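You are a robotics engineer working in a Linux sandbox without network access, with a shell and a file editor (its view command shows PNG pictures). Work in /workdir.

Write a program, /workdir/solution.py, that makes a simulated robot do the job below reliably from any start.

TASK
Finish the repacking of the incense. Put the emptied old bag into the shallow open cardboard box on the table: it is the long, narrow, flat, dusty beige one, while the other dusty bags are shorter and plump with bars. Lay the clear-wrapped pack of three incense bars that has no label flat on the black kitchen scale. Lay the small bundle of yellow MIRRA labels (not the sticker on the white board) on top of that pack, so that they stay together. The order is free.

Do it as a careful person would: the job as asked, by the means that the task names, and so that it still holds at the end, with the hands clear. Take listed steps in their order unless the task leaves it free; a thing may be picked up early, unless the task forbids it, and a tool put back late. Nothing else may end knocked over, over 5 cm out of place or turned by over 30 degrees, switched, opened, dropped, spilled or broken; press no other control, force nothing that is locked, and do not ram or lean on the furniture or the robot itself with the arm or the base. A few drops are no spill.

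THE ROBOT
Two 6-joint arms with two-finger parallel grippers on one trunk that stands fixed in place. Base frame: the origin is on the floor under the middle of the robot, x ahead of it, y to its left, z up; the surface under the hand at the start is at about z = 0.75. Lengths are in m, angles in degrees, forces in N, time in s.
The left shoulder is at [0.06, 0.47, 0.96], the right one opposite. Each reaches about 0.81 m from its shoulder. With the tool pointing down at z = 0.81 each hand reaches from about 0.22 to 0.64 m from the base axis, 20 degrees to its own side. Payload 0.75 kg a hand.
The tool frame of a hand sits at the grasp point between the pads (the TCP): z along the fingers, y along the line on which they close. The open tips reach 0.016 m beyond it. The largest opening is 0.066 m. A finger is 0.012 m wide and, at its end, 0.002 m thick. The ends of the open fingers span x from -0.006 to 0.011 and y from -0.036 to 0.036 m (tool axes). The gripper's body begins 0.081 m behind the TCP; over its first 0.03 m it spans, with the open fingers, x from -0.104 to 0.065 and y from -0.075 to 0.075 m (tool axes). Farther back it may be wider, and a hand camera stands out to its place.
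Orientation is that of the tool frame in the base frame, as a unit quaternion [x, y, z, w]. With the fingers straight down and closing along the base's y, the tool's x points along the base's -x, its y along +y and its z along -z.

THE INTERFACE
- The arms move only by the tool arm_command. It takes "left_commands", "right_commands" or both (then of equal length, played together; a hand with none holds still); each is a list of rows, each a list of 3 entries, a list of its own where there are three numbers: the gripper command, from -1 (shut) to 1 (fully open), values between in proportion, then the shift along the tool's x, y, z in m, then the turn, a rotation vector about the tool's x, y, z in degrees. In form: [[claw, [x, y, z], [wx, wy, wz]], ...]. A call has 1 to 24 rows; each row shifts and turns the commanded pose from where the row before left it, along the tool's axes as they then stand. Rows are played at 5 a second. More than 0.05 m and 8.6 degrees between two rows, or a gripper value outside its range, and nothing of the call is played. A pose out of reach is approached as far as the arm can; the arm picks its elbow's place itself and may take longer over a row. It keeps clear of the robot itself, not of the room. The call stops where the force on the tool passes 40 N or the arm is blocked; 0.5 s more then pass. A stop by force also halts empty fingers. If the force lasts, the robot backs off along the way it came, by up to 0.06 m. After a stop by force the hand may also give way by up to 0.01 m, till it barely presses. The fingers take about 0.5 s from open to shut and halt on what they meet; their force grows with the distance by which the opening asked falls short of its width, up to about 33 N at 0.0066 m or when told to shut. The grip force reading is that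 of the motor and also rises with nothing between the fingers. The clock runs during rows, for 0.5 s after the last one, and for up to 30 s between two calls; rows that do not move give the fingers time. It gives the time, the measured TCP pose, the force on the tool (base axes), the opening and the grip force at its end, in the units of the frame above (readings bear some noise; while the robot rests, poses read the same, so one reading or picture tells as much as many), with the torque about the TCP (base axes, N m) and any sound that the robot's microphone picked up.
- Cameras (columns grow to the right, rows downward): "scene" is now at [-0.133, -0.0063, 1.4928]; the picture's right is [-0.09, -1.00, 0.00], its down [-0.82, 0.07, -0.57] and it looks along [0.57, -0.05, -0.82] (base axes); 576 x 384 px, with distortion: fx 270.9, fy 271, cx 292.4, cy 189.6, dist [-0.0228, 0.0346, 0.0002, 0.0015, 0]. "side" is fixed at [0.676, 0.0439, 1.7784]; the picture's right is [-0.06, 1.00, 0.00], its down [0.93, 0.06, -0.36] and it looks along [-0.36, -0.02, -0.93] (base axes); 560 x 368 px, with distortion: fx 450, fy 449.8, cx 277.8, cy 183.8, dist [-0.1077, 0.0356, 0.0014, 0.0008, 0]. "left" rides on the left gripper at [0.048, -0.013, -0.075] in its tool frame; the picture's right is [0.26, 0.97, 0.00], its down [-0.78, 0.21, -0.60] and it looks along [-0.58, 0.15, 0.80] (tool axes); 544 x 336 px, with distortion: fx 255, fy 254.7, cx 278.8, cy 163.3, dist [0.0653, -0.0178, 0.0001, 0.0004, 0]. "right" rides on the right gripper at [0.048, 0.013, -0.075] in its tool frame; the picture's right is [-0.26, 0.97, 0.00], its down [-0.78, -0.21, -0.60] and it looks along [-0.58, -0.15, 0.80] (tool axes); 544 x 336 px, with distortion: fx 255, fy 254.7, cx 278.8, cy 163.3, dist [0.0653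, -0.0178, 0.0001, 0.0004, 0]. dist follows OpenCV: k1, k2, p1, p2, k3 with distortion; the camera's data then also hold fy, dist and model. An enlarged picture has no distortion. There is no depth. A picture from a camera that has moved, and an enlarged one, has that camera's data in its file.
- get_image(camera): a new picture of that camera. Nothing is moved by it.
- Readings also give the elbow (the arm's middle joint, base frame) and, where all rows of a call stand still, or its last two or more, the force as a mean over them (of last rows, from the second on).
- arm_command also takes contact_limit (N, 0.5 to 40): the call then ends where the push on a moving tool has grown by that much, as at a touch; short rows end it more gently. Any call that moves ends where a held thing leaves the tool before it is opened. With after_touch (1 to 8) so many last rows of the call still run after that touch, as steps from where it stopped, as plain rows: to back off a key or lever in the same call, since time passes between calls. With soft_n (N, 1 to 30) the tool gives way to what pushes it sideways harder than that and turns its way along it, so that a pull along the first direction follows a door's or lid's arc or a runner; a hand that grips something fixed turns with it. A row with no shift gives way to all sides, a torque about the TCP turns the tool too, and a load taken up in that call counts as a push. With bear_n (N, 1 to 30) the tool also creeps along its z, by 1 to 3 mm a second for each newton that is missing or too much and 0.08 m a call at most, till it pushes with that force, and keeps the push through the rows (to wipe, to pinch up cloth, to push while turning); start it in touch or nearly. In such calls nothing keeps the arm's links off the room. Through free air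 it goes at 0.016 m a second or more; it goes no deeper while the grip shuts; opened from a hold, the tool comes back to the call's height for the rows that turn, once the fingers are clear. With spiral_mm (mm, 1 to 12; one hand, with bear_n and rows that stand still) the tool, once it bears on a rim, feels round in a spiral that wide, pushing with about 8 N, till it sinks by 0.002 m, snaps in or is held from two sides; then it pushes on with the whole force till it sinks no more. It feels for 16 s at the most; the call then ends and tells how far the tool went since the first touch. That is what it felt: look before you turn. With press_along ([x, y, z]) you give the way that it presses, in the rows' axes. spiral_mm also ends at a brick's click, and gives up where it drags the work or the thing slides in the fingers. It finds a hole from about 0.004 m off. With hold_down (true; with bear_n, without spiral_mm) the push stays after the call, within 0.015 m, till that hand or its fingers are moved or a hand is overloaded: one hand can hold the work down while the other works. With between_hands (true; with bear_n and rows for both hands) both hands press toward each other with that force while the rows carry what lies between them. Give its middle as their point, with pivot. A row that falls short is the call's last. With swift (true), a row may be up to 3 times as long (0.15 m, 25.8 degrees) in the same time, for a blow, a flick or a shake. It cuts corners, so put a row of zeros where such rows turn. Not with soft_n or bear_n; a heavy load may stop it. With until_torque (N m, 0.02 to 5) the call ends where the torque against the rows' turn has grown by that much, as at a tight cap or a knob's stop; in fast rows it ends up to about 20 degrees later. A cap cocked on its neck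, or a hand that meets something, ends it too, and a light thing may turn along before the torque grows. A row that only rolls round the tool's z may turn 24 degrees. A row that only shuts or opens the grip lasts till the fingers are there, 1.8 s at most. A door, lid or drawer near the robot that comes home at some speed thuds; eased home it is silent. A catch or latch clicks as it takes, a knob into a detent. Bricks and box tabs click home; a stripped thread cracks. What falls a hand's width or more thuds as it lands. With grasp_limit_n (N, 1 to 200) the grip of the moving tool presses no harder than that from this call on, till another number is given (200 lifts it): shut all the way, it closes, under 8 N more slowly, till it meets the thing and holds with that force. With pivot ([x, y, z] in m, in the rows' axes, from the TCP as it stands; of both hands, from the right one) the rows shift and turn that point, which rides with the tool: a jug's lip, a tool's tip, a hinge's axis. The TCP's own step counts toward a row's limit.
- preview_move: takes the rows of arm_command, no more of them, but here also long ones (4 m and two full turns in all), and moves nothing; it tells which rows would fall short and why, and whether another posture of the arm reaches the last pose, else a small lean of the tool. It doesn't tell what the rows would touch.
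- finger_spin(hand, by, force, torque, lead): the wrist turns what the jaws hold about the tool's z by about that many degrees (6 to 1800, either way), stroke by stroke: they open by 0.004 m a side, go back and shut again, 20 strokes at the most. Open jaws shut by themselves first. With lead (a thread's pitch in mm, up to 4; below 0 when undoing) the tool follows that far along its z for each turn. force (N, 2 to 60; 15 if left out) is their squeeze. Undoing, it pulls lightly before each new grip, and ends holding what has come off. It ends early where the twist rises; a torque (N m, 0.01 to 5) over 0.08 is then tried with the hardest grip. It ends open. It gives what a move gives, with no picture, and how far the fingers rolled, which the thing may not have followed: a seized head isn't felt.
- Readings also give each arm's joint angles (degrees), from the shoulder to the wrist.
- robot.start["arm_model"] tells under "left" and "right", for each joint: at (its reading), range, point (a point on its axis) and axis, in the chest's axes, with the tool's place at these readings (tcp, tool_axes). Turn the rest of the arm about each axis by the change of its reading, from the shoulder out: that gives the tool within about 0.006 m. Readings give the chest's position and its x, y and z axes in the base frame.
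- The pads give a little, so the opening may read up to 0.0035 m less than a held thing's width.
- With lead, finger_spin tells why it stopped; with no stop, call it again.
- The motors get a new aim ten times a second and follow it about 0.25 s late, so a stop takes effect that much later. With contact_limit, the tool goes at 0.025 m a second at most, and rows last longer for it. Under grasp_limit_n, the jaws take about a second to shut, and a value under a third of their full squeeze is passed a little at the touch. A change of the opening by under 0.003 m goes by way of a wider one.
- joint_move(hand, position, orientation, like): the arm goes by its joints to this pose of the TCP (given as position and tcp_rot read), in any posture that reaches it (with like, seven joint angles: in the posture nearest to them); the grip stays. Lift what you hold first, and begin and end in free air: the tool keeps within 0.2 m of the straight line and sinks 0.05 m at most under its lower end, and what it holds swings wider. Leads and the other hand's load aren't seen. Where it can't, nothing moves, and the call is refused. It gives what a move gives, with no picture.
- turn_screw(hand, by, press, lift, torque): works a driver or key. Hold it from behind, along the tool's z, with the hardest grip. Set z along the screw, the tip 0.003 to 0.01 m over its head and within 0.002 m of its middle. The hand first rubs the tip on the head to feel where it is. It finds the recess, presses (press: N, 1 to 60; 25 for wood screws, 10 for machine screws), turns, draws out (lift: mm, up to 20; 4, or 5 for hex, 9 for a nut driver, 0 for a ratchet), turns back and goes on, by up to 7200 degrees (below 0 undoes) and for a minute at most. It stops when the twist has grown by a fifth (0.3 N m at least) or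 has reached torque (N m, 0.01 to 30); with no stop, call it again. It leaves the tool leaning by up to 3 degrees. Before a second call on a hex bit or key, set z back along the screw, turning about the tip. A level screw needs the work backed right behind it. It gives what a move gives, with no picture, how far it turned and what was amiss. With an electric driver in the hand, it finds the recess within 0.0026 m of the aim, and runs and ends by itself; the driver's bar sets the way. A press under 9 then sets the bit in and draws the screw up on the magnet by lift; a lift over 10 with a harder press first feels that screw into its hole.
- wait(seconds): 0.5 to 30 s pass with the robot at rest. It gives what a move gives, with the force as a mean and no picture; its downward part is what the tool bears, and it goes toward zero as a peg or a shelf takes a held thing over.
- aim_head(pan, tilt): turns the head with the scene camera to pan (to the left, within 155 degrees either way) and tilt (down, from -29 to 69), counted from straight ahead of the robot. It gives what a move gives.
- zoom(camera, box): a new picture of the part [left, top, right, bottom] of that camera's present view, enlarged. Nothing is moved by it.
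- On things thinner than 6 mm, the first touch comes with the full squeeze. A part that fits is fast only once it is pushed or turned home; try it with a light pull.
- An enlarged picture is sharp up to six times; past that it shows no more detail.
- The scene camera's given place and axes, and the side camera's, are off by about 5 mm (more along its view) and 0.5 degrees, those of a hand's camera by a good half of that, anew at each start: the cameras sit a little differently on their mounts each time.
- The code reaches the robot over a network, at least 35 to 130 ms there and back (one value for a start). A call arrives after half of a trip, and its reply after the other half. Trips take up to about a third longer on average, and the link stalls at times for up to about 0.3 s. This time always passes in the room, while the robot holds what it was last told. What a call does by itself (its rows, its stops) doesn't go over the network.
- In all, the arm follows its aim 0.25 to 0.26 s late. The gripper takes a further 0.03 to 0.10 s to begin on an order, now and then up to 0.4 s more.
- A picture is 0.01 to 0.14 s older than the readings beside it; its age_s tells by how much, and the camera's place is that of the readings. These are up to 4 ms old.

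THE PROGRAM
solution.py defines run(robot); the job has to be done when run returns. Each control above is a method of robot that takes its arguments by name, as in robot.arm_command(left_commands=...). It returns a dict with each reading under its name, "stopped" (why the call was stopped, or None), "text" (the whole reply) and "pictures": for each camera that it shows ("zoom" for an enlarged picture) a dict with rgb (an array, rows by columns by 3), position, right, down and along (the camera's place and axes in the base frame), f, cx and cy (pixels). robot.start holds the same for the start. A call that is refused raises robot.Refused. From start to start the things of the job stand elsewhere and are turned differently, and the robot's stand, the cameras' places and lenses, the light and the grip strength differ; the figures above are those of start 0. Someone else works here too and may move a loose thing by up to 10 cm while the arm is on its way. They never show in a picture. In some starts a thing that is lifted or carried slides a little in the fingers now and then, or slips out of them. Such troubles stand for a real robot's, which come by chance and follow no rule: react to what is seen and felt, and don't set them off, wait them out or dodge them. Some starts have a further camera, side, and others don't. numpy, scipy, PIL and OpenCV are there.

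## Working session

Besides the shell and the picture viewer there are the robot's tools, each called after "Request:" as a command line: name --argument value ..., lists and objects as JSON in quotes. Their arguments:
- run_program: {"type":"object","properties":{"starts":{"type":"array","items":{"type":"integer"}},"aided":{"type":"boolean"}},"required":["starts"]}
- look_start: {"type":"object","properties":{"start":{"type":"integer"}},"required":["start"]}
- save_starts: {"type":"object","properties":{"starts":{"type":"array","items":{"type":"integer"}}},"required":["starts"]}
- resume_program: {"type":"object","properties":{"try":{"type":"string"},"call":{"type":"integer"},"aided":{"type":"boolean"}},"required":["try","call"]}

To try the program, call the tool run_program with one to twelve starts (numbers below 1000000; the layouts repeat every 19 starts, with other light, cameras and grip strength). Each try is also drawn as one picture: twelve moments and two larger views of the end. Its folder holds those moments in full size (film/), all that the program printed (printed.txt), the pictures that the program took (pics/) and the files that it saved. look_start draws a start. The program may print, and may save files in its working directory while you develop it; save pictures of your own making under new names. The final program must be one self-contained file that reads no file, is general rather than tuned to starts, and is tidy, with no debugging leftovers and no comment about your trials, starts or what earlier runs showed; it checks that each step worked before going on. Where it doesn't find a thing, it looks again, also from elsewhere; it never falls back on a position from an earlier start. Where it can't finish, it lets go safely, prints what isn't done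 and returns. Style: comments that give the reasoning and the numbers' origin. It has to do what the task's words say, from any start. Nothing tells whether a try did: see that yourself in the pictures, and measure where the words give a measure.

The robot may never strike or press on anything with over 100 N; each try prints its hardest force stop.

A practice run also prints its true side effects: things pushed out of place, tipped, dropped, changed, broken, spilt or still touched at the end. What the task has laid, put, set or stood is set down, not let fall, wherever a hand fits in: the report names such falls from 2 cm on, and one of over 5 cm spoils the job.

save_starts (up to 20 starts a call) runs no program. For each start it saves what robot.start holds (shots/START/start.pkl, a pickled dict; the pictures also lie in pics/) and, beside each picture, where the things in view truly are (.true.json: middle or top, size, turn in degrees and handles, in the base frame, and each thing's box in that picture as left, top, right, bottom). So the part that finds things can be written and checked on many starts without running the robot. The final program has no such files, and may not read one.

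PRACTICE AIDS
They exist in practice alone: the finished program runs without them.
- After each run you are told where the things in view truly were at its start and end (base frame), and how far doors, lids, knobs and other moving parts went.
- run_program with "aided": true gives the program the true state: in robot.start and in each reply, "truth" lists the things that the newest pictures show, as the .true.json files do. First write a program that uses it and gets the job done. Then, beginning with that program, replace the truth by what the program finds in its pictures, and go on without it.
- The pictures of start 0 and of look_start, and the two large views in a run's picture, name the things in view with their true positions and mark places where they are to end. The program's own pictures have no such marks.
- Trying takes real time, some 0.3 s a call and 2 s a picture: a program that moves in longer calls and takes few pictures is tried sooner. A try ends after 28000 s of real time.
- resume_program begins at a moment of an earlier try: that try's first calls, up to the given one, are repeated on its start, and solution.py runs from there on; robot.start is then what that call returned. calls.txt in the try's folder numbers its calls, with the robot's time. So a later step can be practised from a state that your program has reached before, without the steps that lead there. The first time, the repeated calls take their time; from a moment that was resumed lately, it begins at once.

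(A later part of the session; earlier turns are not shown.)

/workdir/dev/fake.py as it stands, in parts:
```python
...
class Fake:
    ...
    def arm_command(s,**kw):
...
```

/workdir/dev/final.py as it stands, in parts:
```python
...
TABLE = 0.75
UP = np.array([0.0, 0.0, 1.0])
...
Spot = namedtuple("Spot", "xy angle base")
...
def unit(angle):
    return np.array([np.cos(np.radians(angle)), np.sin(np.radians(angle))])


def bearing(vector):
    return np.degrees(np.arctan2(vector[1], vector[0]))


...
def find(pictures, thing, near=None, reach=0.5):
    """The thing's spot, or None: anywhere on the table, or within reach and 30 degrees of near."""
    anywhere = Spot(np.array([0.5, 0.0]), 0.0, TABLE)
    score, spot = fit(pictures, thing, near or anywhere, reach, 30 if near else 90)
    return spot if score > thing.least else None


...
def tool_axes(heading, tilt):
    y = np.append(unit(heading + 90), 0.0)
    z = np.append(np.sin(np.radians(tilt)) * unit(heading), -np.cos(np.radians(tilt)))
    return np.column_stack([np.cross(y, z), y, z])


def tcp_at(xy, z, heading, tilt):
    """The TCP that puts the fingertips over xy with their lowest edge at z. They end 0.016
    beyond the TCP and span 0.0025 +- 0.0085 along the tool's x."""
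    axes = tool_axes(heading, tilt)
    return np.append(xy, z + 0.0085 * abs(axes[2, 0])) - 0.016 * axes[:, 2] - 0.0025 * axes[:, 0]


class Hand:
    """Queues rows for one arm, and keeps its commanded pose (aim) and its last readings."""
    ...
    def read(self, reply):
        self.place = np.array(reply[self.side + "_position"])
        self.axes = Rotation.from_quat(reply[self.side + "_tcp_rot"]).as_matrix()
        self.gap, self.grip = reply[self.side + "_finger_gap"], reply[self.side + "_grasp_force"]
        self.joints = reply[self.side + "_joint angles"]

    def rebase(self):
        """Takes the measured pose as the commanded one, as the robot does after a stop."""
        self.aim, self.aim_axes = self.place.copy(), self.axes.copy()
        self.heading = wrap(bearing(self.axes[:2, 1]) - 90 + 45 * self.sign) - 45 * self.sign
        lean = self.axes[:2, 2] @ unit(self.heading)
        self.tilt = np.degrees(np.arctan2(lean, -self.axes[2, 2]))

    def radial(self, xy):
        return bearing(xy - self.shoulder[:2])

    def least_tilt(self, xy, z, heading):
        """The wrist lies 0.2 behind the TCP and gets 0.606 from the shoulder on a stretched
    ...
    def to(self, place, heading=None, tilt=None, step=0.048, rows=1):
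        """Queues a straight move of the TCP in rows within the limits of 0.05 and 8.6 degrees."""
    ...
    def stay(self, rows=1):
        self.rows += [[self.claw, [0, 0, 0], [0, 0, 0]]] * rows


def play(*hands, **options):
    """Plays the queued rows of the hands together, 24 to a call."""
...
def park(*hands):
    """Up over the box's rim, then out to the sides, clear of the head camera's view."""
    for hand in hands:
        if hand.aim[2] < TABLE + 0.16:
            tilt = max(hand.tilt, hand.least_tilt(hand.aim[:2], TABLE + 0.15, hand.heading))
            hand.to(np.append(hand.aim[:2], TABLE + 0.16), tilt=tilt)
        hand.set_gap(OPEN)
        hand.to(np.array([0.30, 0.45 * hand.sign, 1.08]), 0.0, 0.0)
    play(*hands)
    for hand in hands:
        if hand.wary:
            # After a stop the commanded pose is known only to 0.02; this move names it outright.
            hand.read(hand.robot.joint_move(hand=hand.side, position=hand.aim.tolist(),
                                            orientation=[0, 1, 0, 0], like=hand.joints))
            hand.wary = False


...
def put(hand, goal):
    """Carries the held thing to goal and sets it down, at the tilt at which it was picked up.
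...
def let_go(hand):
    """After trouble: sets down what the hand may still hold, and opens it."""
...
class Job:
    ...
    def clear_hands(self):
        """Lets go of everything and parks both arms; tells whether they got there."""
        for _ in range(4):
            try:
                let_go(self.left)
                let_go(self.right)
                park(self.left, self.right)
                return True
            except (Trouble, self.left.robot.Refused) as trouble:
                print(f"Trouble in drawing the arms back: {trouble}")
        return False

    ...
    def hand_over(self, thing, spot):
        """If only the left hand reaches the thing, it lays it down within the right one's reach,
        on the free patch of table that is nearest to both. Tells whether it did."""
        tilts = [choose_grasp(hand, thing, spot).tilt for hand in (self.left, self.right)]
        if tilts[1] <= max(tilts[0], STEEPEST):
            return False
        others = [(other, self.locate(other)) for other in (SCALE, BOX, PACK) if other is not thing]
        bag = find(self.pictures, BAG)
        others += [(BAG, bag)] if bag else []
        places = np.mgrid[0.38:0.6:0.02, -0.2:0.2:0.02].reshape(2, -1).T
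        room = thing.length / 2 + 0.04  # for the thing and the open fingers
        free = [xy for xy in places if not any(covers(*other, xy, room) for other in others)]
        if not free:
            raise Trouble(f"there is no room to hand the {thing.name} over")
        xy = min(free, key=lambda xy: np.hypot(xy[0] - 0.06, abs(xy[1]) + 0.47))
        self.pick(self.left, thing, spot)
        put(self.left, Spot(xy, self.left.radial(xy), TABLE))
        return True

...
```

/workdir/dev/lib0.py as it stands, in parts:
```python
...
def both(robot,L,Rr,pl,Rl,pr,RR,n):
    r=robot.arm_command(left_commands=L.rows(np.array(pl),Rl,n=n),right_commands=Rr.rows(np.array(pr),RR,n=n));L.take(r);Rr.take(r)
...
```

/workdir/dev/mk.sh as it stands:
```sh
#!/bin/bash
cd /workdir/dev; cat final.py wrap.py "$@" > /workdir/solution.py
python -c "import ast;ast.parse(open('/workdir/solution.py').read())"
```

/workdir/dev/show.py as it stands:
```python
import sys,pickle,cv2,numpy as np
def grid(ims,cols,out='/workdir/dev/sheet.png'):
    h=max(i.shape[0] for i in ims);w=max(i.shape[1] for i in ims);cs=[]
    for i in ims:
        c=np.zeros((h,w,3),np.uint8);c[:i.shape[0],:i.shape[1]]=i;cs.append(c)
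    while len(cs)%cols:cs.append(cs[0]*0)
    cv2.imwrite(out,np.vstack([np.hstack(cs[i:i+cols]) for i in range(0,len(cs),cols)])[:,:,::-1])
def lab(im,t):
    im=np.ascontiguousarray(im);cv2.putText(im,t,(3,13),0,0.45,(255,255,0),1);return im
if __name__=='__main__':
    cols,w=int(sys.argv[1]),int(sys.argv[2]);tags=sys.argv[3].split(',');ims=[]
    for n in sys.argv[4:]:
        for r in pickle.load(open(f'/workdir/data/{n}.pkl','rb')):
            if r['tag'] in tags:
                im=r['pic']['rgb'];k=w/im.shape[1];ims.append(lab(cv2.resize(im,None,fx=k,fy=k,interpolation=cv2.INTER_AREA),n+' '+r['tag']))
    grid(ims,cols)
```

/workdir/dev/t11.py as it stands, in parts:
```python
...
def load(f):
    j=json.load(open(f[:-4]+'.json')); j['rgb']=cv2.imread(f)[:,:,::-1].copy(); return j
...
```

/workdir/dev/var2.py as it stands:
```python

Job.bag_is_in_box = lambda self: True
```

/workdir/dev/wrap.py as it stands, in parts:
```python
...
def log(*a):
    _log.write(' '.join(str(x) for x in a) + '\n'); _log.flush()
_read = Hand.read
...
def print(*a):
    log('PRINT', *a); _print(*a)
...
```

```bash
cd /workdir/dev; cut -c1-215 ../runs/052_start107/log.txt | sed -n '14,200p'
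```

```text
   sight pack [0.3696 0.0112] -20 0.750 0.39 0.35 0.40
r t=11.1 p=[0.3709 0.0111 0.7694] err=[ 0.6  3.4 12. ] h=-19 a=2 F=[1.0, 3.2, 11.4] gap=0.066 G=0.0 
r t=11.9 p=[0.3709 0.0112 0.7694] err=[ 0.6  3.5 17. ] h=-19 a=2 F=[-9.4, -12.6, 14.9] gap=0.066 G=0.0 
   borne at 3.0
r t=13.6 p=[0.3695 0.0087 0.7693] err=[-0.8  1.  -1.1] h=-19 a=2 F=[-8.6, -11.5, 1.6] gap=0.048 G=32.9 
r t=14.8 p=[0.3659 0.0027 0.8031] err=[ -4.4  -5.  -22.3] h=-19 a=2 F=[-3.5, -4.1, -8.7] gap=0.048 G=32.5 
   put [ 0.502  -0.1539] 60 tcp [ 0.503  -0.1522  0.7844] tilt 2
r t=18.6 p=[ 0.504  -0.1482  0.8042] err=[1.  4.  7.8] h=60 a=2 F=[4.4, 3.7, 4.8] gap=0.0479 G=32.5 
r t=19.5 p=[ 0.5034 -0.1507  0.7894] err=[ 1.4  5.5 11. ] h=60 a=2 F=[5.2, 4.6, 8.2] gap=0.0479 G=32.7 
r t=20.3 p=[ 0.5045 -0.1497  0.7888] err=[ 2.5  6.5 15.4] h=60 a=2 F=[4.0, 3.6, 10.3] gap=0.0483 G=32.5 
   borne at 4.4
r t=22.1 p=[ 0.4958 -0.1576  0.8136] err=[ -6.2  -1.4 -21.2] h=60 a=2 F=[-3.6, -0.5, -7.9] gap=0.064 G=0.0 
TRUE pack -8,21,6 a60 lab 270,32,-19
   see scale n=3 [ 0.486 -0.146] 0 0.750 0.56
   see pack n=3 [ 0.5115 -0.128 ] 58 0.750 0.71
   see pack n=3 [ 0.4956 -0.1252] 58 0.768 0.72
   see labels n=3 [0.6107 0.1235] -11 0.750 0.72
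   see labels n=3 [0.5929 0.1209] -11 0.768 0.68
   see labels n=3 [0.5801 0.1184] -11 0.780 0.66
   see box n=3 [0.466 0.38 ] 0 0.750 0.53
   stretch 0.0
   see empty bag n=3 [0.5472 0.2201] 6 0.750 0.38
l t=29.5 p=[0.5766 0.1301 0.8559] err=[-4.1  0.6  2. ] h=-11 a=21 F=[-18.7, 13.4, 0.4] gap=0.066 G=0.0 
   sight labels [0.6205 0.1164] -11 0.750 0.69 0.64 0.67
l t=30.6 p=[0.606  0.1186 0.7982] err=[-3.7  0.   1.1] h=-11 a=25 F=[-20.2, 13.9, 3.4] gap=0.066 G=0.1 
   sight labels [0.6191 0.1138] -19 0.750 0.30 0.29 0.25
l t=32.0 p=[0.6182 0.112  0.7699] err=[-0.2 -2.7  9.8] h=-11 a=25 F=[-12.3, 6.8, 11.9] gap=0.0584 G=0.4 
l t=32.8 p=[0.6191 0.1112 0.7699] err=[ 0.7 -3.5 14.8] h=-11 a=25 F=[-23.9, 15.2, 15.0] gap=0.0584 G=0.5 
   borne at 0.8
l t=34.0 p=[0.6211 0.1201 0.7693] err=[ 2.7  5.4 -1.6] h=-11 a=25 F=[-11.7, 10.0, 4.3] gap=0.0001 G=22.7 
PRINT Trouble in laying the labels on the pack: the fingers closed to 0.0001, which is not the thing's width
l t=35.7 p=[0.6113 0.1174 0.7863] err=[ -7.1   2.7 -29.6] h=-11 a=25 F=[-3.6, 1.2, -8.3] gap=0.0539 G=0.2 
TRUE pack -8,21,6 a60 lab 217,5,-19
   see scale n=3 [ 0.486 -0.146] 0 0.750 0.57
   see pack n=3 [ 0.5115 -0.128 ] 58 0.750 0.70
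   see pack n=3 [ 0.4956 -0.1252] 58 0.768 0.72
   see labels n=3 [0.606 0.064] 0 0.750 0.65
   see labels n=3 [0.588 0.063] 0 0.768 0.62
   see labels n=3 [0.576 0.062] 0 0.780 0.60
   see box n=3 [0.468 0.38 ] 0 0.750 0.53
   stretch 0.008
   see empty bag n=3 [0.5472 0.2201] 6 0.750 0.38
l t=44.6 p=[0.5275 0.0649 0.8755] err=[-2.3  0.9  1.1] h=0 a=37 F=[-14.1, 15.0, 1.9] gap=0.0657 G=0.0 
   sight labels [0.6229 0.0539] -4 0.750 0.52 0.54 0.45
l t=46.0 p=[0.5984 0.0561 0.7982] err=[-2.4  0.7  1. ] h=-4 a=43 F=[-17.2, 17.0, 5.1] gap=0.0657 G=0.1 
   sight labels [0.6189 0.0542] -4 0.750 0.28 0.31 0.13
l t=47.5 p=[0.6181 0.0553 0.7704] err=[-0.1 -2.4 10.2] h=-4 a=43 F=[-17.1, 16.9, 9.6] gap=0.058 G=0.9 
l t=48.3 p=[0.6191 0.0539 0.77  ] err=[ 0.9 -3.8 14.8] h=-4 a=43 F=[-21.7, 17.3, 14.1] gap=0.0581 G=0.6 
   borne at 0.8
l t=50.0 p=[0.6209 0.059  0.77  ] err=[ 2.7  1.3 -1. ] h=-4 a=43 F=[-2.1, 3.7, 2.3] gap=0.0328 G=33.1 
l t=51.0 p=[0.6163 0.0619 0.8004] err=[ -1.9   4.2 -25.6] h=-4 a=43 F=[19.0, -16.6, -8.3] gap=0.0328 G=33.3 
   put [0.38 0.02] -55 tcp [0.3747 0.0274 0.7692] tilt 43
l t=54.1 p=[0.3925 0.0323 0.7965] err=[17.8  4.9 15.3] h=-55 a=43 F=[9.7, -9.0, -11.6] gap=0.0328 G=33.3 
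PRINT Trouble in laying the labels on the pack: a pose was out of reach
l t=54.8 p=[0.3927 0.032  0.797 ] err=[ 0.2 -0.3  5.5] h=-54 a=41 F=[4.8, -3.2, -4.0] gap=0.0328 G=32.6 
l t=55.7 p=[0.3931 0.0312 0.7978] err=[ 0.6 -1.1 11.3] h=-54 a=41 F=[-1.2, 1.6, 2.6] gap=0.0328 G=33.1 
l t=56.5 p=[0.3937 0.0304 0.7991] err=[ 1.2 -1.9 17.6] h=-54 a=41 F=[-5.7, 8.1, 8.8] gap=0.0328 G=33.1 
   borne at 29.8
l t=57.8 p=[0.3924 0.0322 0.7971] err=[ -0.1  -0.1 -48. ] h=-54 a=41 F=[5.4, -7.9, -9.8] gap=0.0328 G=32.4 
PRINT Trouble in drawing the arms back: a pose was out of reach
PRINT Trouble in drawing the arms back: a pose was out of reach
PRINT Trouble in drawing the arms back: a pose was out of reach
PRINT Trouble in drawing the arms back: a pose was out of reach
PRINT Not done: laying the labels on the pack; putting the empty bag into the box.
```

View /workdir/runs/052_start107/film.png

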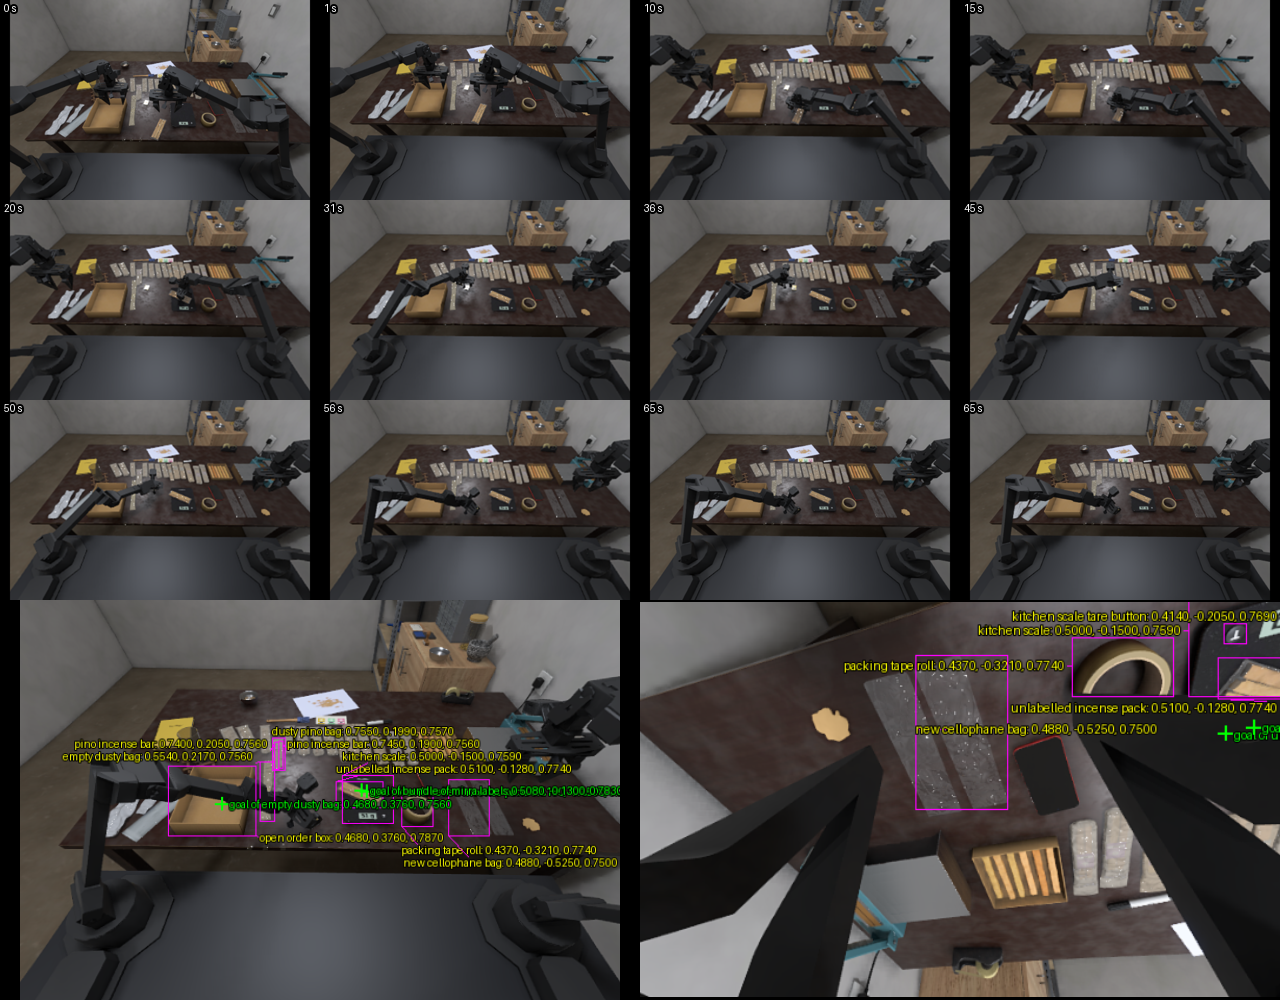

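```bash
cd /workdir/runs; for n in 304 305; do echo == $n; grep -n -B3 -A3 'stopped in' 052_start$n/log.txt | cut -c1-175; grep TRUE 052_start$n/log.txt; done; grep TRUE 052_start300/log.txt 052_start302/log.txt 052_start303/log.txt
```

```text
== 304
18-r t=12.5 p=[ 0.3498 -0.0362  0.7656] err=[ 0.7  0.9 -0.6] h=-33 a=0 F=[2.2, 5.0, 1.2] gap=0.0478 G=24.0 
19-r t=13.5 p=[ 0.3461 -0.0415  0.8026] err=[ -3.   -4.4 -18.6] h=-33 a=0 F=[-0.1, -0.3, -8.6] gap=0.0493 G=0.1 
20-   put [ 0.4634 -0.2405] 60 tcp [ 0.4646 -0.2383  0.784 ] tilt 0
21:r t=14.6 p=[ 0.3506 -0.045   0.8094] err=[-114.   193.3   13.4] h=60 a=0 F=[-9.0, -14.6, -0.5] gap=0.0 G=17.7 stopped in row 4 (right hand): the held thing left the tool; t
22:PRINT Trouble in laying the pack on the scale: stopped in row 4 (right hand): the held thing left the tool; the commanded pose is now the measured one
23-r t=17.0 p=[ 0.3466 -0.0475  0.8341] err=[ -4.   -2.5 -20.3] h=-22 a=-0 F=[-0.6, 0.9, -9.2] gap=0.0538 G=0.1 
24-TRUE pack -119,203,-12 a-32 lab 152,143,-1
25-   see scale n=3 [ 0.436 -0.25 ] 0 0.750 0.66
--
39-r t=35.4 p=[ 0.4055 -0.0415  0.7914] err=[-3.3 -2.1 -2.6] h=-33 a=0 F=[-6.8, -6.5, 3.9] gap=0.0657 G=0.1 
40-   sight pack [ 0.4081 -0.0378] -33 0.750 0.41 0.36 0.44
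41-r t=36.9 p=[ 0.4273 -0.0464  0.7659] err=[-3.7 -2.7  8.9] h=-33 a=0 F=[-18.1, -20.9, 20.8] gap=0.0623 G=0.1 
42:r t=38.0 p=[ 0.4269 -0.0468  0.7663] err=[-4.1 -3.1 14.3] h=-33 a=0 F=[-10.9, -11.9, 2.9] gap=0.0636 G=0.0 stopped in row 1 (right hand): the force on the tool passed its l
43-r t=39.5 p=[ 0.4307 -0.0426  0.7661] err=[3.  3.1 9.1] h=-33 a=-0 F=[3.7, 4.9, 4.6] gap=0.0646 G=0.0 
44-r t=40.3 p=[ 0.4308 -0.0426  0.7656] err=[ 3.1  3.1 13.6] h=-33 a=-0 F=[-8.4, -10.1, 10.7] gap=0.0651 G=0.3 
45-   borne at -0.4
--
72-r t=79.0 p=[0.5578 0.005  0.7693] err=[-2.3 -0.7  8.9] h=26 a=30 F=[7.0, 8.9, 18.2] gap=0.0648 G=0.0 
73-r t=79.8 p=[0.5578 0.005  0.7693] err=[-2.3 -0.7 13.9] h=26 a=30 F=[6.5, 7.8, 17.2] gap=0.0648 G=0.0 
74-r t=81.3 p=[0.5556 0.0028 0.7688] err=[0.5 2.2 8.4] h=27 a=30 F=[-18.6, -18.7, 22.8] gap=0.065 G=0.1 
75:r t=82.2 p=[0.5563 0.0039 0.7694] err=[ 1.2  3.3 14. ] h=27 a=30 F=[19.7, 20.4, 1.3] gap=0.0655 G=0.1 stopped in row 1 (right hand): the force on the tool passed its limit 
76-r t=83.8 p=[0.5552 0.0009 0.7698] err=[0.2 0.3 9.4] h=27 a=31 F=[-18.9, -21.2, 7.7] gap=0.0657 G=0.1 
77-r t=84.5 p=[0.5563 0.0024 0.7694] err=[ 1.3  1.8 14. ] h=27 a=31 F=[-17.1, -18.2, 10.2] gap=0.0658 G=0.1 
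78-   borne at 0.0
--
105-   sight empty bag [0.4979 0.1181] 6 0.750 0.37 0.37 0.34
106-l t=120.1 p=[0.541  0.1213 0.7661] err=[-3.5 -4.3  7.2] h=6 a=12 F=[-15.5, 10.1, 16.2] gap=0.0555 G=3.1 
107-l t=120.8 p=[0.5412 0.121  0.766 ] err=[-3.3 -4.6 12.1] h=6 a=12 F=[-22.9, 15.1, 21.6] gap=0.0556 G=4.2 
108:l t=121.8 p=[0.541  0.1193 0.7662] err=[-3.5 -6.3 17.3] h=6 a=12 F=[3.9, -3.9, 2.2] gap=0.0592 G=0.7 stopped in row 1 (left hand): the force on the tool passed its limit a
109-l t=123.3 p=[0.5435 0.1208 0.7704] err=[ 2.7 -1.9 11.5] h=6 a=11 F=[4.4, -3.9, 4.5] gap=0.0541 G=0.0 
110-l t=124.1 p=[0.5435 0.121  0.7666] err=[ 2.7 -1.7 12.7] h=6 a=11 F=[-5.4, 2.0, 8.3] gap=0.0546 G=0.5 
111-l t=124.8 p=[0.5438 0.1208 0.7666] err=[ 3.  -1.9 17.7] h=6 a=11 F=[-3.2, 0.8, 14.2] gap=0.055 G=1.8 
TRUE pack -115,210,-12 a-32 lab 153,135,-1
TRUE pack -119,203,-12 a-32 lab 152,143,-1
TRUE pack 0,14,6 a62 lab 243,32,-19
TRUE pack 3,7,6 a61 lab -12,2,11
TRUE pack 3,7,6 a61 lab -12,2,11
== 305
40-r t=31.6 p=[ 0.4675 -0.0092  0.7973] err=[-2.8 -3.1  1.1] h=22 a=14 F=[-18.3, -21.4, 3.1] gap=0.064 G=0.1 
41-   sight labels [ 0.4741 -0.0024] -68 0.750 0.44 0.39 0.39
42-r t=33.1 p=[ 0.4753 -0.0001  0.7677] err=[-0.3 -0.2  8.5] h=22 a=14 F=[-8.8, -9.5, 9.8] gap=0.0644 G=0.3 
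43:r t=34.3 p=[0.4756 0.0006 0.7674] err=[-0.   0.5 13.2] h=22 a=14 F=[5.6, 6.9, 2.9] gap=0.0647 G=1.5 stopped in row 1 (right hand): the force on the tool passed its limit at
44-r t=36.0 p=[ 0.4743 -0.0008  0.768 ] err=[1.5 2.1 8.8] h=22 a=14 F=[5.9, 8.5, 3.6] gap=0.064 G=0.0 
45-r t=36.8 p=[ 0.4743 -0.0007  0.7678] err=[ 1.5  2.2 13.6] h=22 a=14 F=[-10.3, -11.4, 9.5] gap=0.0642 G=0.2 
46-   borne at -0.4
--
71-   sight empty bag [0.4946 0.0682] 11 0.750 0.35 0.35 0.34
72-l t=71.1 p=[0.5353 0.0737 0.7661] err=[-1.8 -1.   6.7] h=12 a=16 F=[-23.5, 21.4, 12.5] gap=0.0527 G=0.0 
73-l t=71.8 p=[0.5358 0.0723 0.7661] err=[-1.3 -2.4 11.7] h=12 a=16 F=[-26.3, 22.6, 15.2] gap=0.0553 G=4.2 
74:l t=72.7 p=[0.5362 0.0702 0.7665] err=[-0.9 -4.5 17.1] h=12 a=16 F=[6.6, -6.5, -0.2] gap=0.0589 G=0.1 stopped in row 1 (left hand): the force on the tool passed its limit a
75-l t=74.5 p=[0.5342 0.0755 0.7664] err=[ 1.3 -0.1  7. ] h=12 a=16 F=[9.3, -10.6, 4.5] gap=0.0542 G=0.6 
76-l t=75.3 p=[0.5344 0.0753 0.7664] err=[ 1.5 -0.3 12. ] h=12 a=16 F=[-1.1, 0.1, 7.9] gap=0.0546 G=1.5 
77-l t=76.0 p=[0.5346 0.0751 0.7664] err=[ 1.7 -0.5 17. ] h=12 a=16 F=[-12.1, 7.7, 12.3] gap=0.0551 G=2.5 
TRUE pack -32,179,-12 a-6 lab 25,125,-1
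TRUE pack 2,3,6 a60 lab 260,145,-19
TRUE pack 1,3,6 a60 lab -8,0,11
TRUE pack 1,3,6 a60 lab -8,0,11
052_start300/log.txt:TRUE pack -64,193,-12 a52 lab 75,-174,-1
052_start300/log.txt:TRUE pack 10,5,6 a58 lab 177,-19,-19
052_start300/log.txt:TRUE pack 13,5,6 a58 lab -6,-8,11
052_start300/log.txt:TRUE pack 13,5,6 a58 lab -6,-8,11
052_start302/log.txt:TRUE pack -95,192,-12 a-90 lab 119,253,-1
052_start302/log.txt:TRUE pack 15,0,6 a60 lab 134,-86,-19
052_start302/log.txt:TRUE pack 16,0,6 a60 lab 0,-3,11
052_start302/log.txt:TRUE pack 16,0,6 a60 lab 0,-3,11
052_start303/log.txt:TRUE pack -118,196,-12 a20 lab 226,-165,-1
052_start303/log.txt:TRUE pack -27,209,-12 a19 lab 138,-143,-1
052_start303/log.txt:TRUE pack 3,8,6 a60 lab 168,-72,-19
052_start303/log.txt:TRUE pack 4,1,6 a61 lab -21,3,11
052_start303/log.txt:TRUE pack 4,1,6 a61 lab -21,3,11
```

```bash
cd /workdir/dev; python ends.py 052 3 520 | cut -c1-220
```

```text
107 None t 57.8 pack -8,21,6 lab -85,187,-19 | mid (39,-57,6) top 15 (-110,-70,3) (-106,-23,3) (188,-90,2) (192,-48,2) pino (-160,-78,7) str 0.008
300 None t 86.2 pack 13,5,6 lab -6,8,11 | mid (187,154,46) top 89 (100,126,14) (104,150,44) (247,166,56) (248,138,64) pino (62,90,14) str 0.253
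302 None t 83.0 pack 16,0,6 lab 0,3,11 | mid (177,139,32) top 72 (123,68,15) (159,45,23) (211,188,39) (232,160,18) pino (80,95,24) str 0.234
303 None t 93.7 pack 4,1,6 lab 21,3,11 | mid (171,124,27) top 49 (110,138,41) (118,45,46) (196,177,36) (226,147,43) pino (81,92,14) str 0.228
304 None t 155.4 pack 3,7,6 lab 12,2,11 | mid (198,145,37) top 69 (126,121,40) (145,154,40) (246,123,37) (246,164,48) pino (90,96,25) str 0.271
305 None t 106.9 pack 1,3,6 lab 8,0,11 | mid (199,161,43) top 75 (135,112,41) (150,156,38) (247,148,57) (249,182,69) pino (97,101,23) str 0.285
```

View /workdir/dev/sheet.png

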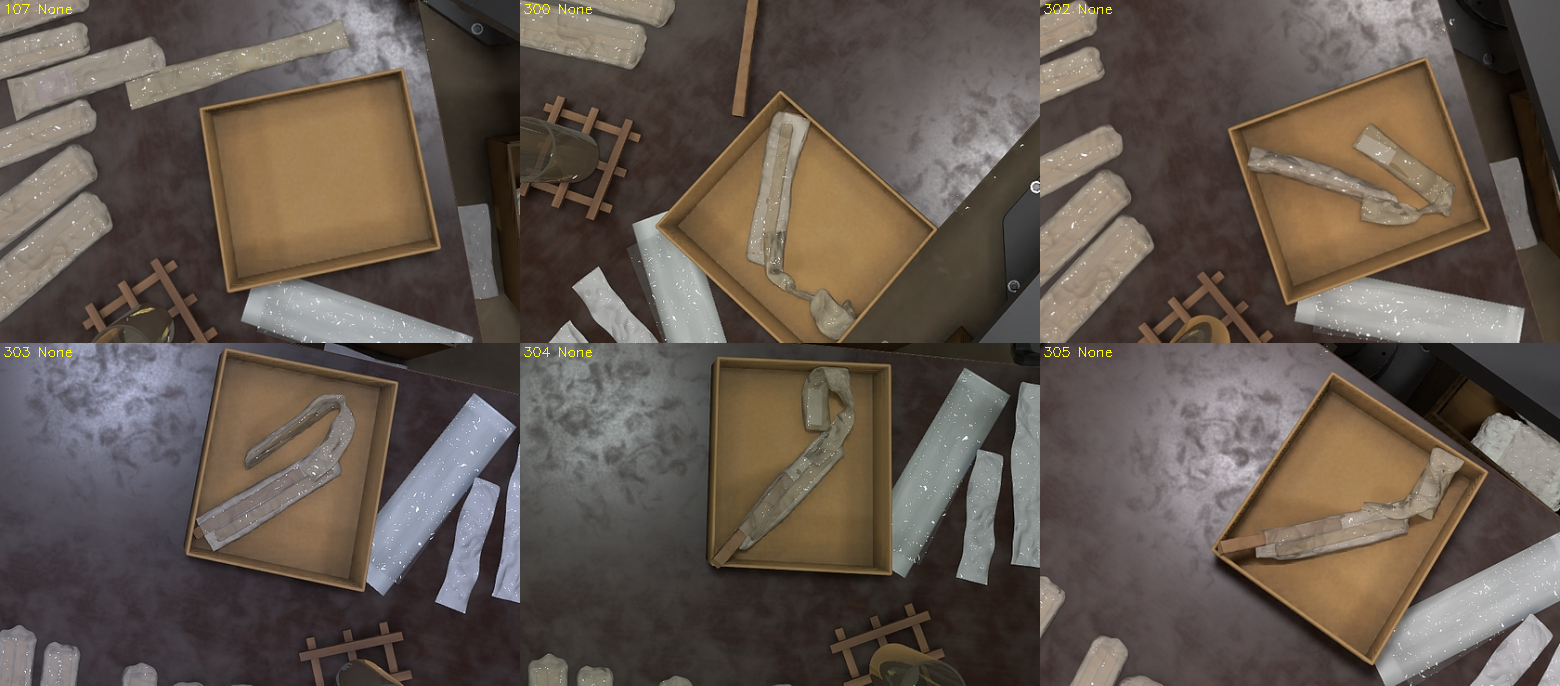

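```bash
cd /workdir/dev; python - <<'E'
s=open('final.py').read()
def rep(a,b):
    global s
    assert s.count(a)==1,(s.count(a),a)
    s=s.replace(a,b)
rep('''    """Up over the box's rim, then out to the sides, clear of the head camera's view."""
''','''    """Up over the box's rim, then out to the sides, clear of the head camera's view. The hand
    rises as upright as it can, which keeps the wrist bent."""
''')
rep('''            tilt = max(hand.tilt, hand.least_tilt(hand.aim[:2], TABLE + 0.15, hand.heading))
''','''            tilt = hand.least_tilt(hand.aim[:2], TABLE + 0.15, hand.heading)
''')
rep('''        put(self.left, Spot(xy, self.left.radial(xy), TABLE))
''','''        put(self.left, Spot(xy, self.left.radial(xy) + 45, TABLE))  # out of the forearm's line
''')
open('final.py','w').write(s)
E
./mk.sh var2.py; tail -14 ../runs/052_start107/calls.txt
```

```text
43 48.3 s arm_command
44 50.0 s arm_command
45 51.0 s arm_command
46 54.1 s arm_command
47 54.8 s arm_command
48 55.7 s arm_command
49 56.5 s arm_command
50 57.8 s arm_command
51 59.0 s arm_command
52 60.3 s arm_command
53 61.1 s arm_command
54 64.7 s wait
55 64.7 s get_image
56 64.8 s zoom
```

Request:
resume_program --try "052_start107" --call 50 --aided true

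```text
start 107: the program ran to its end; ended at 66 s after 12 calls; force stops 0; side effects: none; picture: runs/053_start107/film.png
truly, at the start (base frame, m): empty dusty bag middle [0.554, 0.217, 0.756]; order box top [0.468, 0.376, 0.756], turned -89.0 degrees; unlabelled incense pack middle [0.379, 0.015, 0.756], turned 69.0 degrees; kitchen scale pan top [0.518, -0.15, 0.768], turned -90.0 degrees; bundle of mirra labels middle [0.617, 0.122, 0.755], turned -101.0 degrees; open order box middle [0.468, 0.376, 0.787], turned -89.0 degrees; label slip middle [0.529, 0.215, 0.751], its own corners [[0.505, 0.224, 0.751], [0.506, 0.203, 0.751], [0.554, 0.207, 0.751], [0.552, 0.228, 0.751]], 100% lying open; kitchen scale tare button middle [0.414, -0.205, 0.769], slid to -0.0 (shut 0.0, open 0.002); kitchen scale middle [0.5, -0.15, 0.759], turned -90.0 degrees; packing tape roll middle [0.437, -0.321, 0.774], turned -90.0 degrees
truly, at the end (base frame, m): empty dusty bag middle [0.554, 0.217, 0.756]; order box top [0.468, 0.376, 0.756], turned -89.0 degrees; unlabelled incense pack middle [0.51, -0.128, 0.774], turned 150.0 degrees; kitchen scale pan top [0.518, -0.15, 0.768], turned -90.0 degrees; bundle of mirra labels middle [0.391, 0.04, 0.755], turned -143.0 degrees; kitchen scale middle [0.5, -0.15, 0.759], turned -90.0 degrees; label slip middle [0.529, 0.215, 0.751], its own corners [[0.505, 0.224, 0.751], [0.506, 0.203, 0.751], [0.554, 0.207, 0.751], [0.552, 0.228, 0.751]], 100% lying open; kitchen scale tare button middle [0.414, -0.205, 0.769], slid to -0.0 (shut 0.0, open 0.002); open order box middle [0.468, 0.376, 0.787], turned -89.0 degrees; packing tape roll middle [0.437, -0.321, 0.774], turned -90.0 degrees; pino incense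 bar middle [0.745, 0.19, 0.756], turned -82.0 degrees; pino incense bar middle [0.74, 0.205, 0.756], turned -82.0 degrees; new cellophane bag middle [0.488, -0.525, 0.75]; dusty pino bag middle [0.755, 0.199, 0.757]; new cellophane bag middle [0.488, -0.605, 0.75]; wide copal incense bar middle [0.793, -0.074, 0.756], turned -83.0 degrees
truly, parts that move: kitchen scale tare button slides from 0 (shut) to 2 (open) mm: -0 at the start, -0 to -0 on the way, -0 at the end
Trouble in drawing the arms back: a pose was out of reach
Trouble in drawing the arms back: a pose was out of reach
Trouble in drawing the arms back: a pose was out of reach
Trouble in drawing the arms back: a pose was out of reach
Not done: laying the pack on the scale; laying the labels on the pack; putting the empty bag into the box.
```

```bash
cd /workdir/dev; cat ../runs/053_start107/log.txt | cut -c1-220; cat ../runs/053_start107/calls.txt | tail -15; grep -n "def park" -A18 final.py
```

```text
cwd /workdir/runs/053_start107
PRINT Trouble in drawing the arms back: a pose was out of reach
PRINT Trouble in drawing the arms back: a pose was out of reach
PRINT Trouble in drawing the arms back: a pose was out of reach
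PRINT Trouble in drawing the arms back: a pose was out of reach
PRINT Not done: laying the pack on the scale; laying the labels on the pack; putting the empty bag into the box.
48 55.7 s arm_command
49 56.5 s arm_command
50 57.8 s arm_command
51 57.8 s get_image
52 57.9 s get_image
53 58.0 s get_image
54 59.0 s aim_head
55 59.1 s get_image
56 59.9 s arm_command
57 60.7 s arm_command
58 61.5 s arm_command
59 62.2 s arm_command
60 65.8 s wait
61 65.9 s get_image
62 65.9 s zoom
398:def park(*hands):
399-    """Up over the box's rim, then out to the sides, clear of the head camera's view. The hand
400-    rises as upright as it can, which keeps the wrist bent."""
401-    for hand in hands:
402-        if hand.aim[2] < TABLE + 0.16:
403-            tilt = hand.least_tilt(hand.aim[:2], TABLE + 0.15, hand.heading)
404-            hand.to(np.append(hand.aim[:2], TABLE + 0.16), tilt=tilt)
405-        hand.set_gap(OPEN)
406-        hand.to(np.array([0.30, 0.45 * hand.sign, 1.08]), 0.0, 0.0)
407-    play(*hands)
408-    for hand in hands:
409-        if hand.wary:
410-            # After a stop the commanded pose is known only to 0.02; this move names it outright.
411-            hand.read(hand.robot.joint_move(hand=hand.side, position=hand.aim.tolist(),
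412-                                            orientation=[0, 1, 0, 0], like=hand.joints))
413-            hand.wary = False
414-
415-
416-def hover(hand, xy, base, heading, tilt, height):
```

```bash
cd /workdir/dev; cat > x9.py <<'E'

def run(robot):
    L = Hand(robot, 'left')
    log(robot.start['text'][:700].replace('\n', ' | '))
    log(L.joints, L.heading, L.tilt, robot.start.get('left_elbow'))
    for name, d, dh, dt in (('up+upright', [0,0,0.11], 0, -41), ('upright', [0,0,0], 0, -20), ('out', [0.03,-0.04,0.0], 0, 0), ('turn', [0,0,0], 30, 0), ('turn-', [0,0,0], -30, 0), ('up', [0,0,0.05], 0, 0), ('steeper', [0,0,0.05], 0, 10)):
        L.rebase(); L.rows = []
        L.to(L.aim + d, L.heading + dh, L.tilt + dt)
        log(name, robot.preview_move(left_commands=L.rows)['text'][:600].replace('\n', ' | '))
    L.rebase(); L.rows = []
    try:
        r = robot.joint_move(hand='left', position=[0.39, 0.05, 0.95], orientation=[0, 1, 0, 0], like=[51, 13, 0, 76, 0, 91, 51])
        log(r['text'][:900].replace('\n', ' | '))
    except robot.Refused as e: log('refused', e)
E
./mk.sh x9.py; python - <<'E'
import pickle
s=pickle.load(open('/workdir/shots/0/start.pkl','rb'))
for j in s['arm_model']['left']['joints'] if 'joints' in s['arm_model']['left'] else s['arm_model']['left']: print(j)
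E
```

```text
at
range
point
axis
slides
tcp
tool_axes
```

Request:
resume_program --try "052_start107" --call 50 --aided true

```text
start 107: the program ran to its end; ended at 58 s after 8 calls; force stops 0; side effects: slips mirra is still touched; picture: runs/054_start107/film.png
truly, at the start (base frame, m): empty dusty bag middle [0.554, 0.217, 0.756]; order box top [0.468, 0.376, 0.756], turned -89.0 degrees; unlabelled incense pack middle [0.379, 0.015, 0.756], turned 69.0 degrees; kitchen scale pan top [0.518, -0.15, 0.768], turned -90.0 degrees; bundle of mirra labels middle [0.617, 0.122, 0.755], turned -101.0 degrees; open order box middle [0.468, 0.376, 0.787], turned -89.0 degrees; label slip middle [0.529, 0.215, 0.751], its own corners [[0.505, 0.224, 0.751], [0.506, 0.203, 0.751], [0.554, 0.207, 0.751], [0.552, 0.228, 0.751]], 100% lying open; kitchen scale tare button middle [0.414, -0.205, 0.769], slid to -0.0 (shut 0.0, open 0.002); kitchen scale middle [0.5, -0.15, 0.759], turned -90.0 degrees; packing tape roll middle [0.437, -0.321, 0.774], turned -90.0 degrees
truly, at the end (base frame, m): empty dusty bag middle [0.554, 0.217, 0.756]; order box top [0.468, 0.376, 0.756], turned -89.0 degrees; unlabelled incense pack middle [0.51, -0.128, 0.774], turned 150.0 degrees; kitchen scale pan top [0.518, -0.15, 0.768], turned -90.0 degrees; bundle of mirra labels middle [0.391, 0.04, 0.787], turned -143.0 degrees; kitchen scale middle [0.5, -0.15, 0.759], turned -90.0 degrees; label slip middle [0.529, 0.215, 0.751], its own corners [[0.505, 0.224, 0.751], [0.506, 0.203, 0.751], [0.554, 0.207, 0.751], [0.552, 0.228, 0.751]], 100% lying open; kitchen scale tare button middle [0.414, -0.205, 0.769], slid to -0.0 (shut 0.0, open 0.002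); open order box middle [0.468, 0.376, 0.787], turned -89.0 degrees; packing tape roll middle [0.437, -0.321, 0.774], turned -90.0 degrees; new cellophane bag middle [0.488, -0.525, 0.75]; pino incense bar middle [0.745, 0.19, 0.756], turned -82.0 degrees; pino incense bar middle [0.74, 0.205, 0.756], turned -82.0 degrees; dusty pino bag middle [0.755, 0.199, 0.757]; new cellophane bag middle [0.488, -0.605, 0.75]; wide copal incense bar middle [0.793, -0.074, 0.756], turned -83.0 degrees
truly, parts that move: kitchen scale tare button slides from 0 (shut) to 2 (open) mm: -0 at the start, -0 to -0 on the way, -0 at the end
```

```bash
cd /workdir; cat runs/054_start107/log.txt; cp dev/final.py solution.py
```

```text
time: 57.8 | left_position: [0.3926, 0.0323, 0.797] | left_tcp_rot: [0.429, 0.831, -0.161, 0.316] | left_contact_force: [5.1, -8.6, -9.2] | left_torque: [0.15, -0.13, 0.06] | left_finger_gap: 0.0327 | left_grasp_force: 33.0 | left_joint angles: [52.3, 34.8, 0.0, 104.1, 101.1, 1.4, -103.0] | left_elbow: [0.1953, 0.2971, 1.1714] | left hand out of reach, approached as far as the arm can: row 2 (row 2: the arm can't take that pose from this posture; short by 0.005 m and 0.0 degrees) | right_position: [0.3011, -0.4503, 1.0763] | right_tcp_rot: [-0.002, 1.0, 0.01, -0.004] | right_contact_force: [4.7, 0.9, 0.5] | right_torque: [0.05, -0.04, 0.01] | right_finger_gap: 0.064 | right_grasp_force: 0.0 | right_joint angles: [3.8, -21.
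[52.3, 34.8, 0.0, 104.1, 101.1, 1.4, -103.0] -54.53266418093591 41.53559377411755 [0.1953, 0.2971, 1.1714]
up+upright left hand would fall short: row 1, 2, 3, 4, 5, 6 (row 1: the arm can't take that pose from this posture; short by 0.018 m and 7.0 degrees; another posture of the arm reaches the last pose)
upright left hand would fall short: row 1, 2, 3 (row 1: the arm can't take that pose from this posture; short by 0.0 m and 6.0 degrees; another posture of the arm reaches the last pose)
out left hand would fall short: row 1, 2 (row 1: the arm can't take that pose from this posture; short by 0.021 m and 0.0 degrees; another posture of the arm reaches the last pose)
turn left hand would fall short: row 1, 2, 3, 4 (row 1: the arm can't take that pose from this posture; short by 0.001 m and 7.0 degrees; another posture of the arm reaches the last pose)
turn- every row is in reach
up left hand would fall short: row 1 (row 1: the arm can't take that pose from this posture; short by 0.015 m and 0.0 degrees; another posture of the arm reaches the last pose)
steeper every row is in reach
refused it found no way there; nothing moved
```

```bash
cd /workdir/dev; python - <<'E'
s=open('final.py').read()
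def rep(a,b):
    global s
    assert s.count(a)==1,(s.count(a),a)
    s=s.replace(a,b)
rep('''        """Lets go of everything and parks both arms; tells whether they got there."""
        for _ in range(4):
            try:
                let_go(self.left)
                let_go(self.right)
                park(self.left, self.right)
''','''        """Lets go of everything and parks both arms; tells whether they got there. A wrist that
        has come into line with the forearm bends again only by a turn to one side: try both."""
        for turn in (0, 0, 25, -25, 0):
            try:
                for hand in (self.left, self.right):
                    if turn and hand.wary:
                        hand.to(hand.aim, hand.heading + turn)
                        play(hand)
                    let_go(hand)
                park(self.left, self.right)
''')
open('final.py','w').write(s)
E
./mk.sh var2.py; python - <<'E'
import sys,pickle,numpy as np
sys.path.insert(0,'/workdir/dev')
import final as F
s=pickle.load(open('/workdir/shots/0/start.pkl','rb'));print(s['arm_model']['left']['range'])
def roll(sign,xy,z,h,t):
    S=np.array([0.06,0.47*sign,0.96]);zt=F.tool_axes(h,t)[:,2];W=F.tcp_at(xy,z,h,t)-0.2*zt
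    d=W-S;n=np.linalg.norm(d);az=F.bearing(d);dip=np.degrees(np.arctan2(-d[2],np.hypot(*d[:2])))+np.degrees(np.arccos(min(1,n/0.606)))
    f=F.tool_axes(az,90-dip)[:,2];lat=np.append(F.unit(az+90),0);dn=np.cross(lat,f)
    return round(np.degrees(np.arctan2(zt@lat,zt@dn))),round(np.degrees(np.arccos(zt@f)))
print('stuck',roll(1,np.array([0.398,0.023]),0.778,-54.5,41.5))
for t in (25,35,43,50): print('left',t,[roll(1,np.array(p),z,F.bearing(np.array(p)-[0.06,0.47])+45,t) for p in((0.38,0.02),(0.38,-0.06),(0.46,0.0)) for z in (0.75,0.80)])
for t in (30,38,44,50): print('right',t,[roll(-1,np.array(p),z,60,t) for p in((0.468,-0.3),(0.468,-0.25),(0.518,-0.15),(0.518,-0.25)) for z in (0.78,0.85)])
E
```

```text
[[-175.0, 175.0], [-104.0, 70.0], [0.0, 0.0], [2.0, 178.0], [-175.0, 175.0], [-105.0, 126.0], [-175.0, 175.0]]
stuck (-69, 2)
left 25 [(30, 42), (27, 47), (24, 53), (23, 58), (25, 53), (23, 57)]
left 35 [(50, 38), (45, 42), (40, 46), (37, 50), (41, 45), (38, 50)]
left 43 [(66, 39), (60, 42), (55, 44), (51, 47), (56, 43), (52, 46)]
left 50 [(79, 42), (73, 44), (68, 44), (64, 46), (69, 44), (64, 46)]
right 30 [(53, 28), (39, 36), (50, 25), (36, 33), (32, 29), (25, 37), (42, 30), (33, 38)]
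right 38 [(75, 29), (57, 34), (77, 25), (56, 30), (57, 23), (42, 30), (65, 29), (51, 34)]
right 44 [(89, 34), (71, 36), (94, 29), (74, 31), (80, 23), (60, 26), (82, 31), (66, 34)]
right 50 [(99, 39), (84, 39), (106, 35), (89, 34), (101, 26), (81, 26), (95, 35), (81, 35)]
```

Request:
resume_program --try "052_start107" --call 50 --aided true

```text
start 107: the program ran to its end; ended at 85 s after 16 calls; force stops 0; side effects: none; picture: runs/055_start107/film.png
truly, at the start (base frame, m): empty dusty bag middle [0.554, 0.217, 0.756]; order box top [0.468, 0.376, 0.756], turned -89.0 degrees; unlabelled incense pack middle [0.379, 0.015, 0.756], turned 69.0 degrees; kitchen scale pan top [0.518, -0.15, 0.768], turned -90.0 degrees; bundle of mirra labels middle [0.617, 0.122, 0.755], turned -101.0 degrees; open order box middle [0.468, 0.376, 0.787], turned -89.0 degrees; label slip middle [0.529, 0.215, 0.751], its own corners [[0.505, 0.224, 0.751], [0.506, 0.203, 0.751], [0.554, 0.207, 0.751], [0.552, 0.228, 0.751]], 100% lying open; kitchen scale tare button middle [0.414, -0.205, 0.769], slid to -0.0 (shut 0.0, open 0.002); kitchen scale middle [0.5, -0.15, 0.759], turned -90.0 degrees; packing tape roll middle [0.437, -0.321, 0.774], turned -90.0 degrees
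truly, at the end (base frame, m): empty dusty bag middle [0.554, 0.217, 0.756]; order box top [0.468, 0.376, 0.756], turned -89.0 degrees; unlabelled incense pack middle [0.51, -0.128, 0.774], turned 150.0 degrees; kitchen scale pan top [0.518, -0.15, 0.768], turned -90.0 degrees; bundle of mirra labels middle [0.391, 0.04, 0.755], turned -143.0 degrees; open order box middle [0.468, 0.376, 0.787], turned -89.0 degrees; label slip middle [0.529, 0.215, 0.751], its own corners [[0.505, 0.224, 0.751], [0.506, 0.203, 0.751], [0.554, 0.207, 0.751], [0.552, 0.228, 0.751]], 100% lying open; packing tape roll middle [0.437, -0.321, 0.774], turned -90.0 degrees; new cellophane bag middle [0.488, -0.525, 0.75]; sealed bundle of cellophane bags middle [0.454, 0.571, 0.752], its own corners [[0.344, 0.668, 0.753], [0.311, 0.606, 0.753], [0.564, 0.475, 0.752], [0.597, 0.537, 0.753]], 100% lying open; new cellophane bag middle [0.449, 0.577, 0.755]; new cellophane bag middle [0.488, -0.605, 0.75]; kitchen scale tare button middle [0.414, -0.205, 0.769], slid to -0.0 (shut 0.0, open 0.002); mobile phone middle [0.575, -0.415, 0.754], turned -82.0 degrees
truly, parts that move: kitchen scale tare button slides from 0 (shut) to 2 (open) mm: -0 at the start, -0 to -0 on the way, -0 at the end
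Trouble in drawing the arms back: a pose was out of reach
Trouble in drawing the arms back: a pose was out of reach
Trouble in drawing the arms back: a pose was out of reach
Trouble in drawing the arms back: a pose was out of reach
Trouble in drawing the arms back: a pose was out of reach
Not done: laying the pack on the scale; laying the labels on the pack; putting the empty bag into the box.
```

```bash
cd /workdir; tail -18 runs/055_start107/calls.txt | head -15 | tr '\n' ';'; cut -c1-200 runs/055_start107/log.txt; cat > dev/x9.py <<'E'

def run(robot):
    L = Hand(robot, 'left')
    def go(tag):
        r = robot.arm_command(left_commands=L.rows); L.rows = []; _read(L, r)
        t = r['text']; k = t.find('out of reach')
        log(tag, L.place, L.joints, t[k:k+190].replace('\n', ' | ') if k >= 0 else '')
        if k >= 0: L.rebase()
    L.stay(3); go('open')
    L.to(L.aim, L.heading - 25); go('turn-')
    L.to(L.aim + 0.05 * UP); go('up')
    L.to(L.aim + 0.05 * UP); go('up')
    log(L.heading, L.tilt)
    try:
        r = robot.joint_move(hand='left', position=[0.30, 0.45, 1.08], orientation=[0, 1, 0, 0], like=[0, -20, 0, 100, 0, 90, 0])
        log(r['left_position'], r['left_joint angles'], r['time'])
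    except robot.Refused as e: log('refused', e)
E
dev/mk.sh x9.py
```

```text
49 56.5 s arm_command;50 57.8 s arm_command;51 57.8 s get_image;52 57.9 s get_image;53 58.0 s get_image;54 59.0 s aim_head;55 59.1 s get_image;56 60.4 s arm_command;57 61.1 s arm_command;58 64.3 s arm_command;59 67.5 s arm_command;60 71.9 s arm_command;61 73.8 s arm_command;62 79.3 s arm_command;63 81.1 s arm_command;cwd /workdir/runs/055_start107
PRINT Trouble in drawing the arms back: a pose was out of reach
PRINT Trouble in drawing the arms back: a pose was out of reach
l t=64.3 p=[0.3939 0.0337 0.8099] err=[ 1.4  1.2 12.4] h=-29 a=42 F=[-3.6, 10.5, 3.3] gap=0.0657 G=0.2 
r t=67.5 p=[ 0.2998 -0.4498  1.082 ] err=[-0.1  0.   3.2] h=25 a=-1 F=[4.2, 0.2, -1.6] gap=0.064 G=0.1 
PRINT Trouble in drawing the arms back: a pose was out of reach
l t=73.8 p=[0.3906 0.0315 0.903 ] err=[-0.8 -1.5 -5.3] h=-54 a=8 F=[3.3, -4.4, 0.5] gap=0.0657 G=0.2 
PRINT Trouble in drawing the arms back: a pose was out of reach
PRINT Trouble in drawing the arms back: a pose was out of reach
PRINT Not done: laying the pack on the scale; laying the labels on the pack; putting the empty bag into the box.
```

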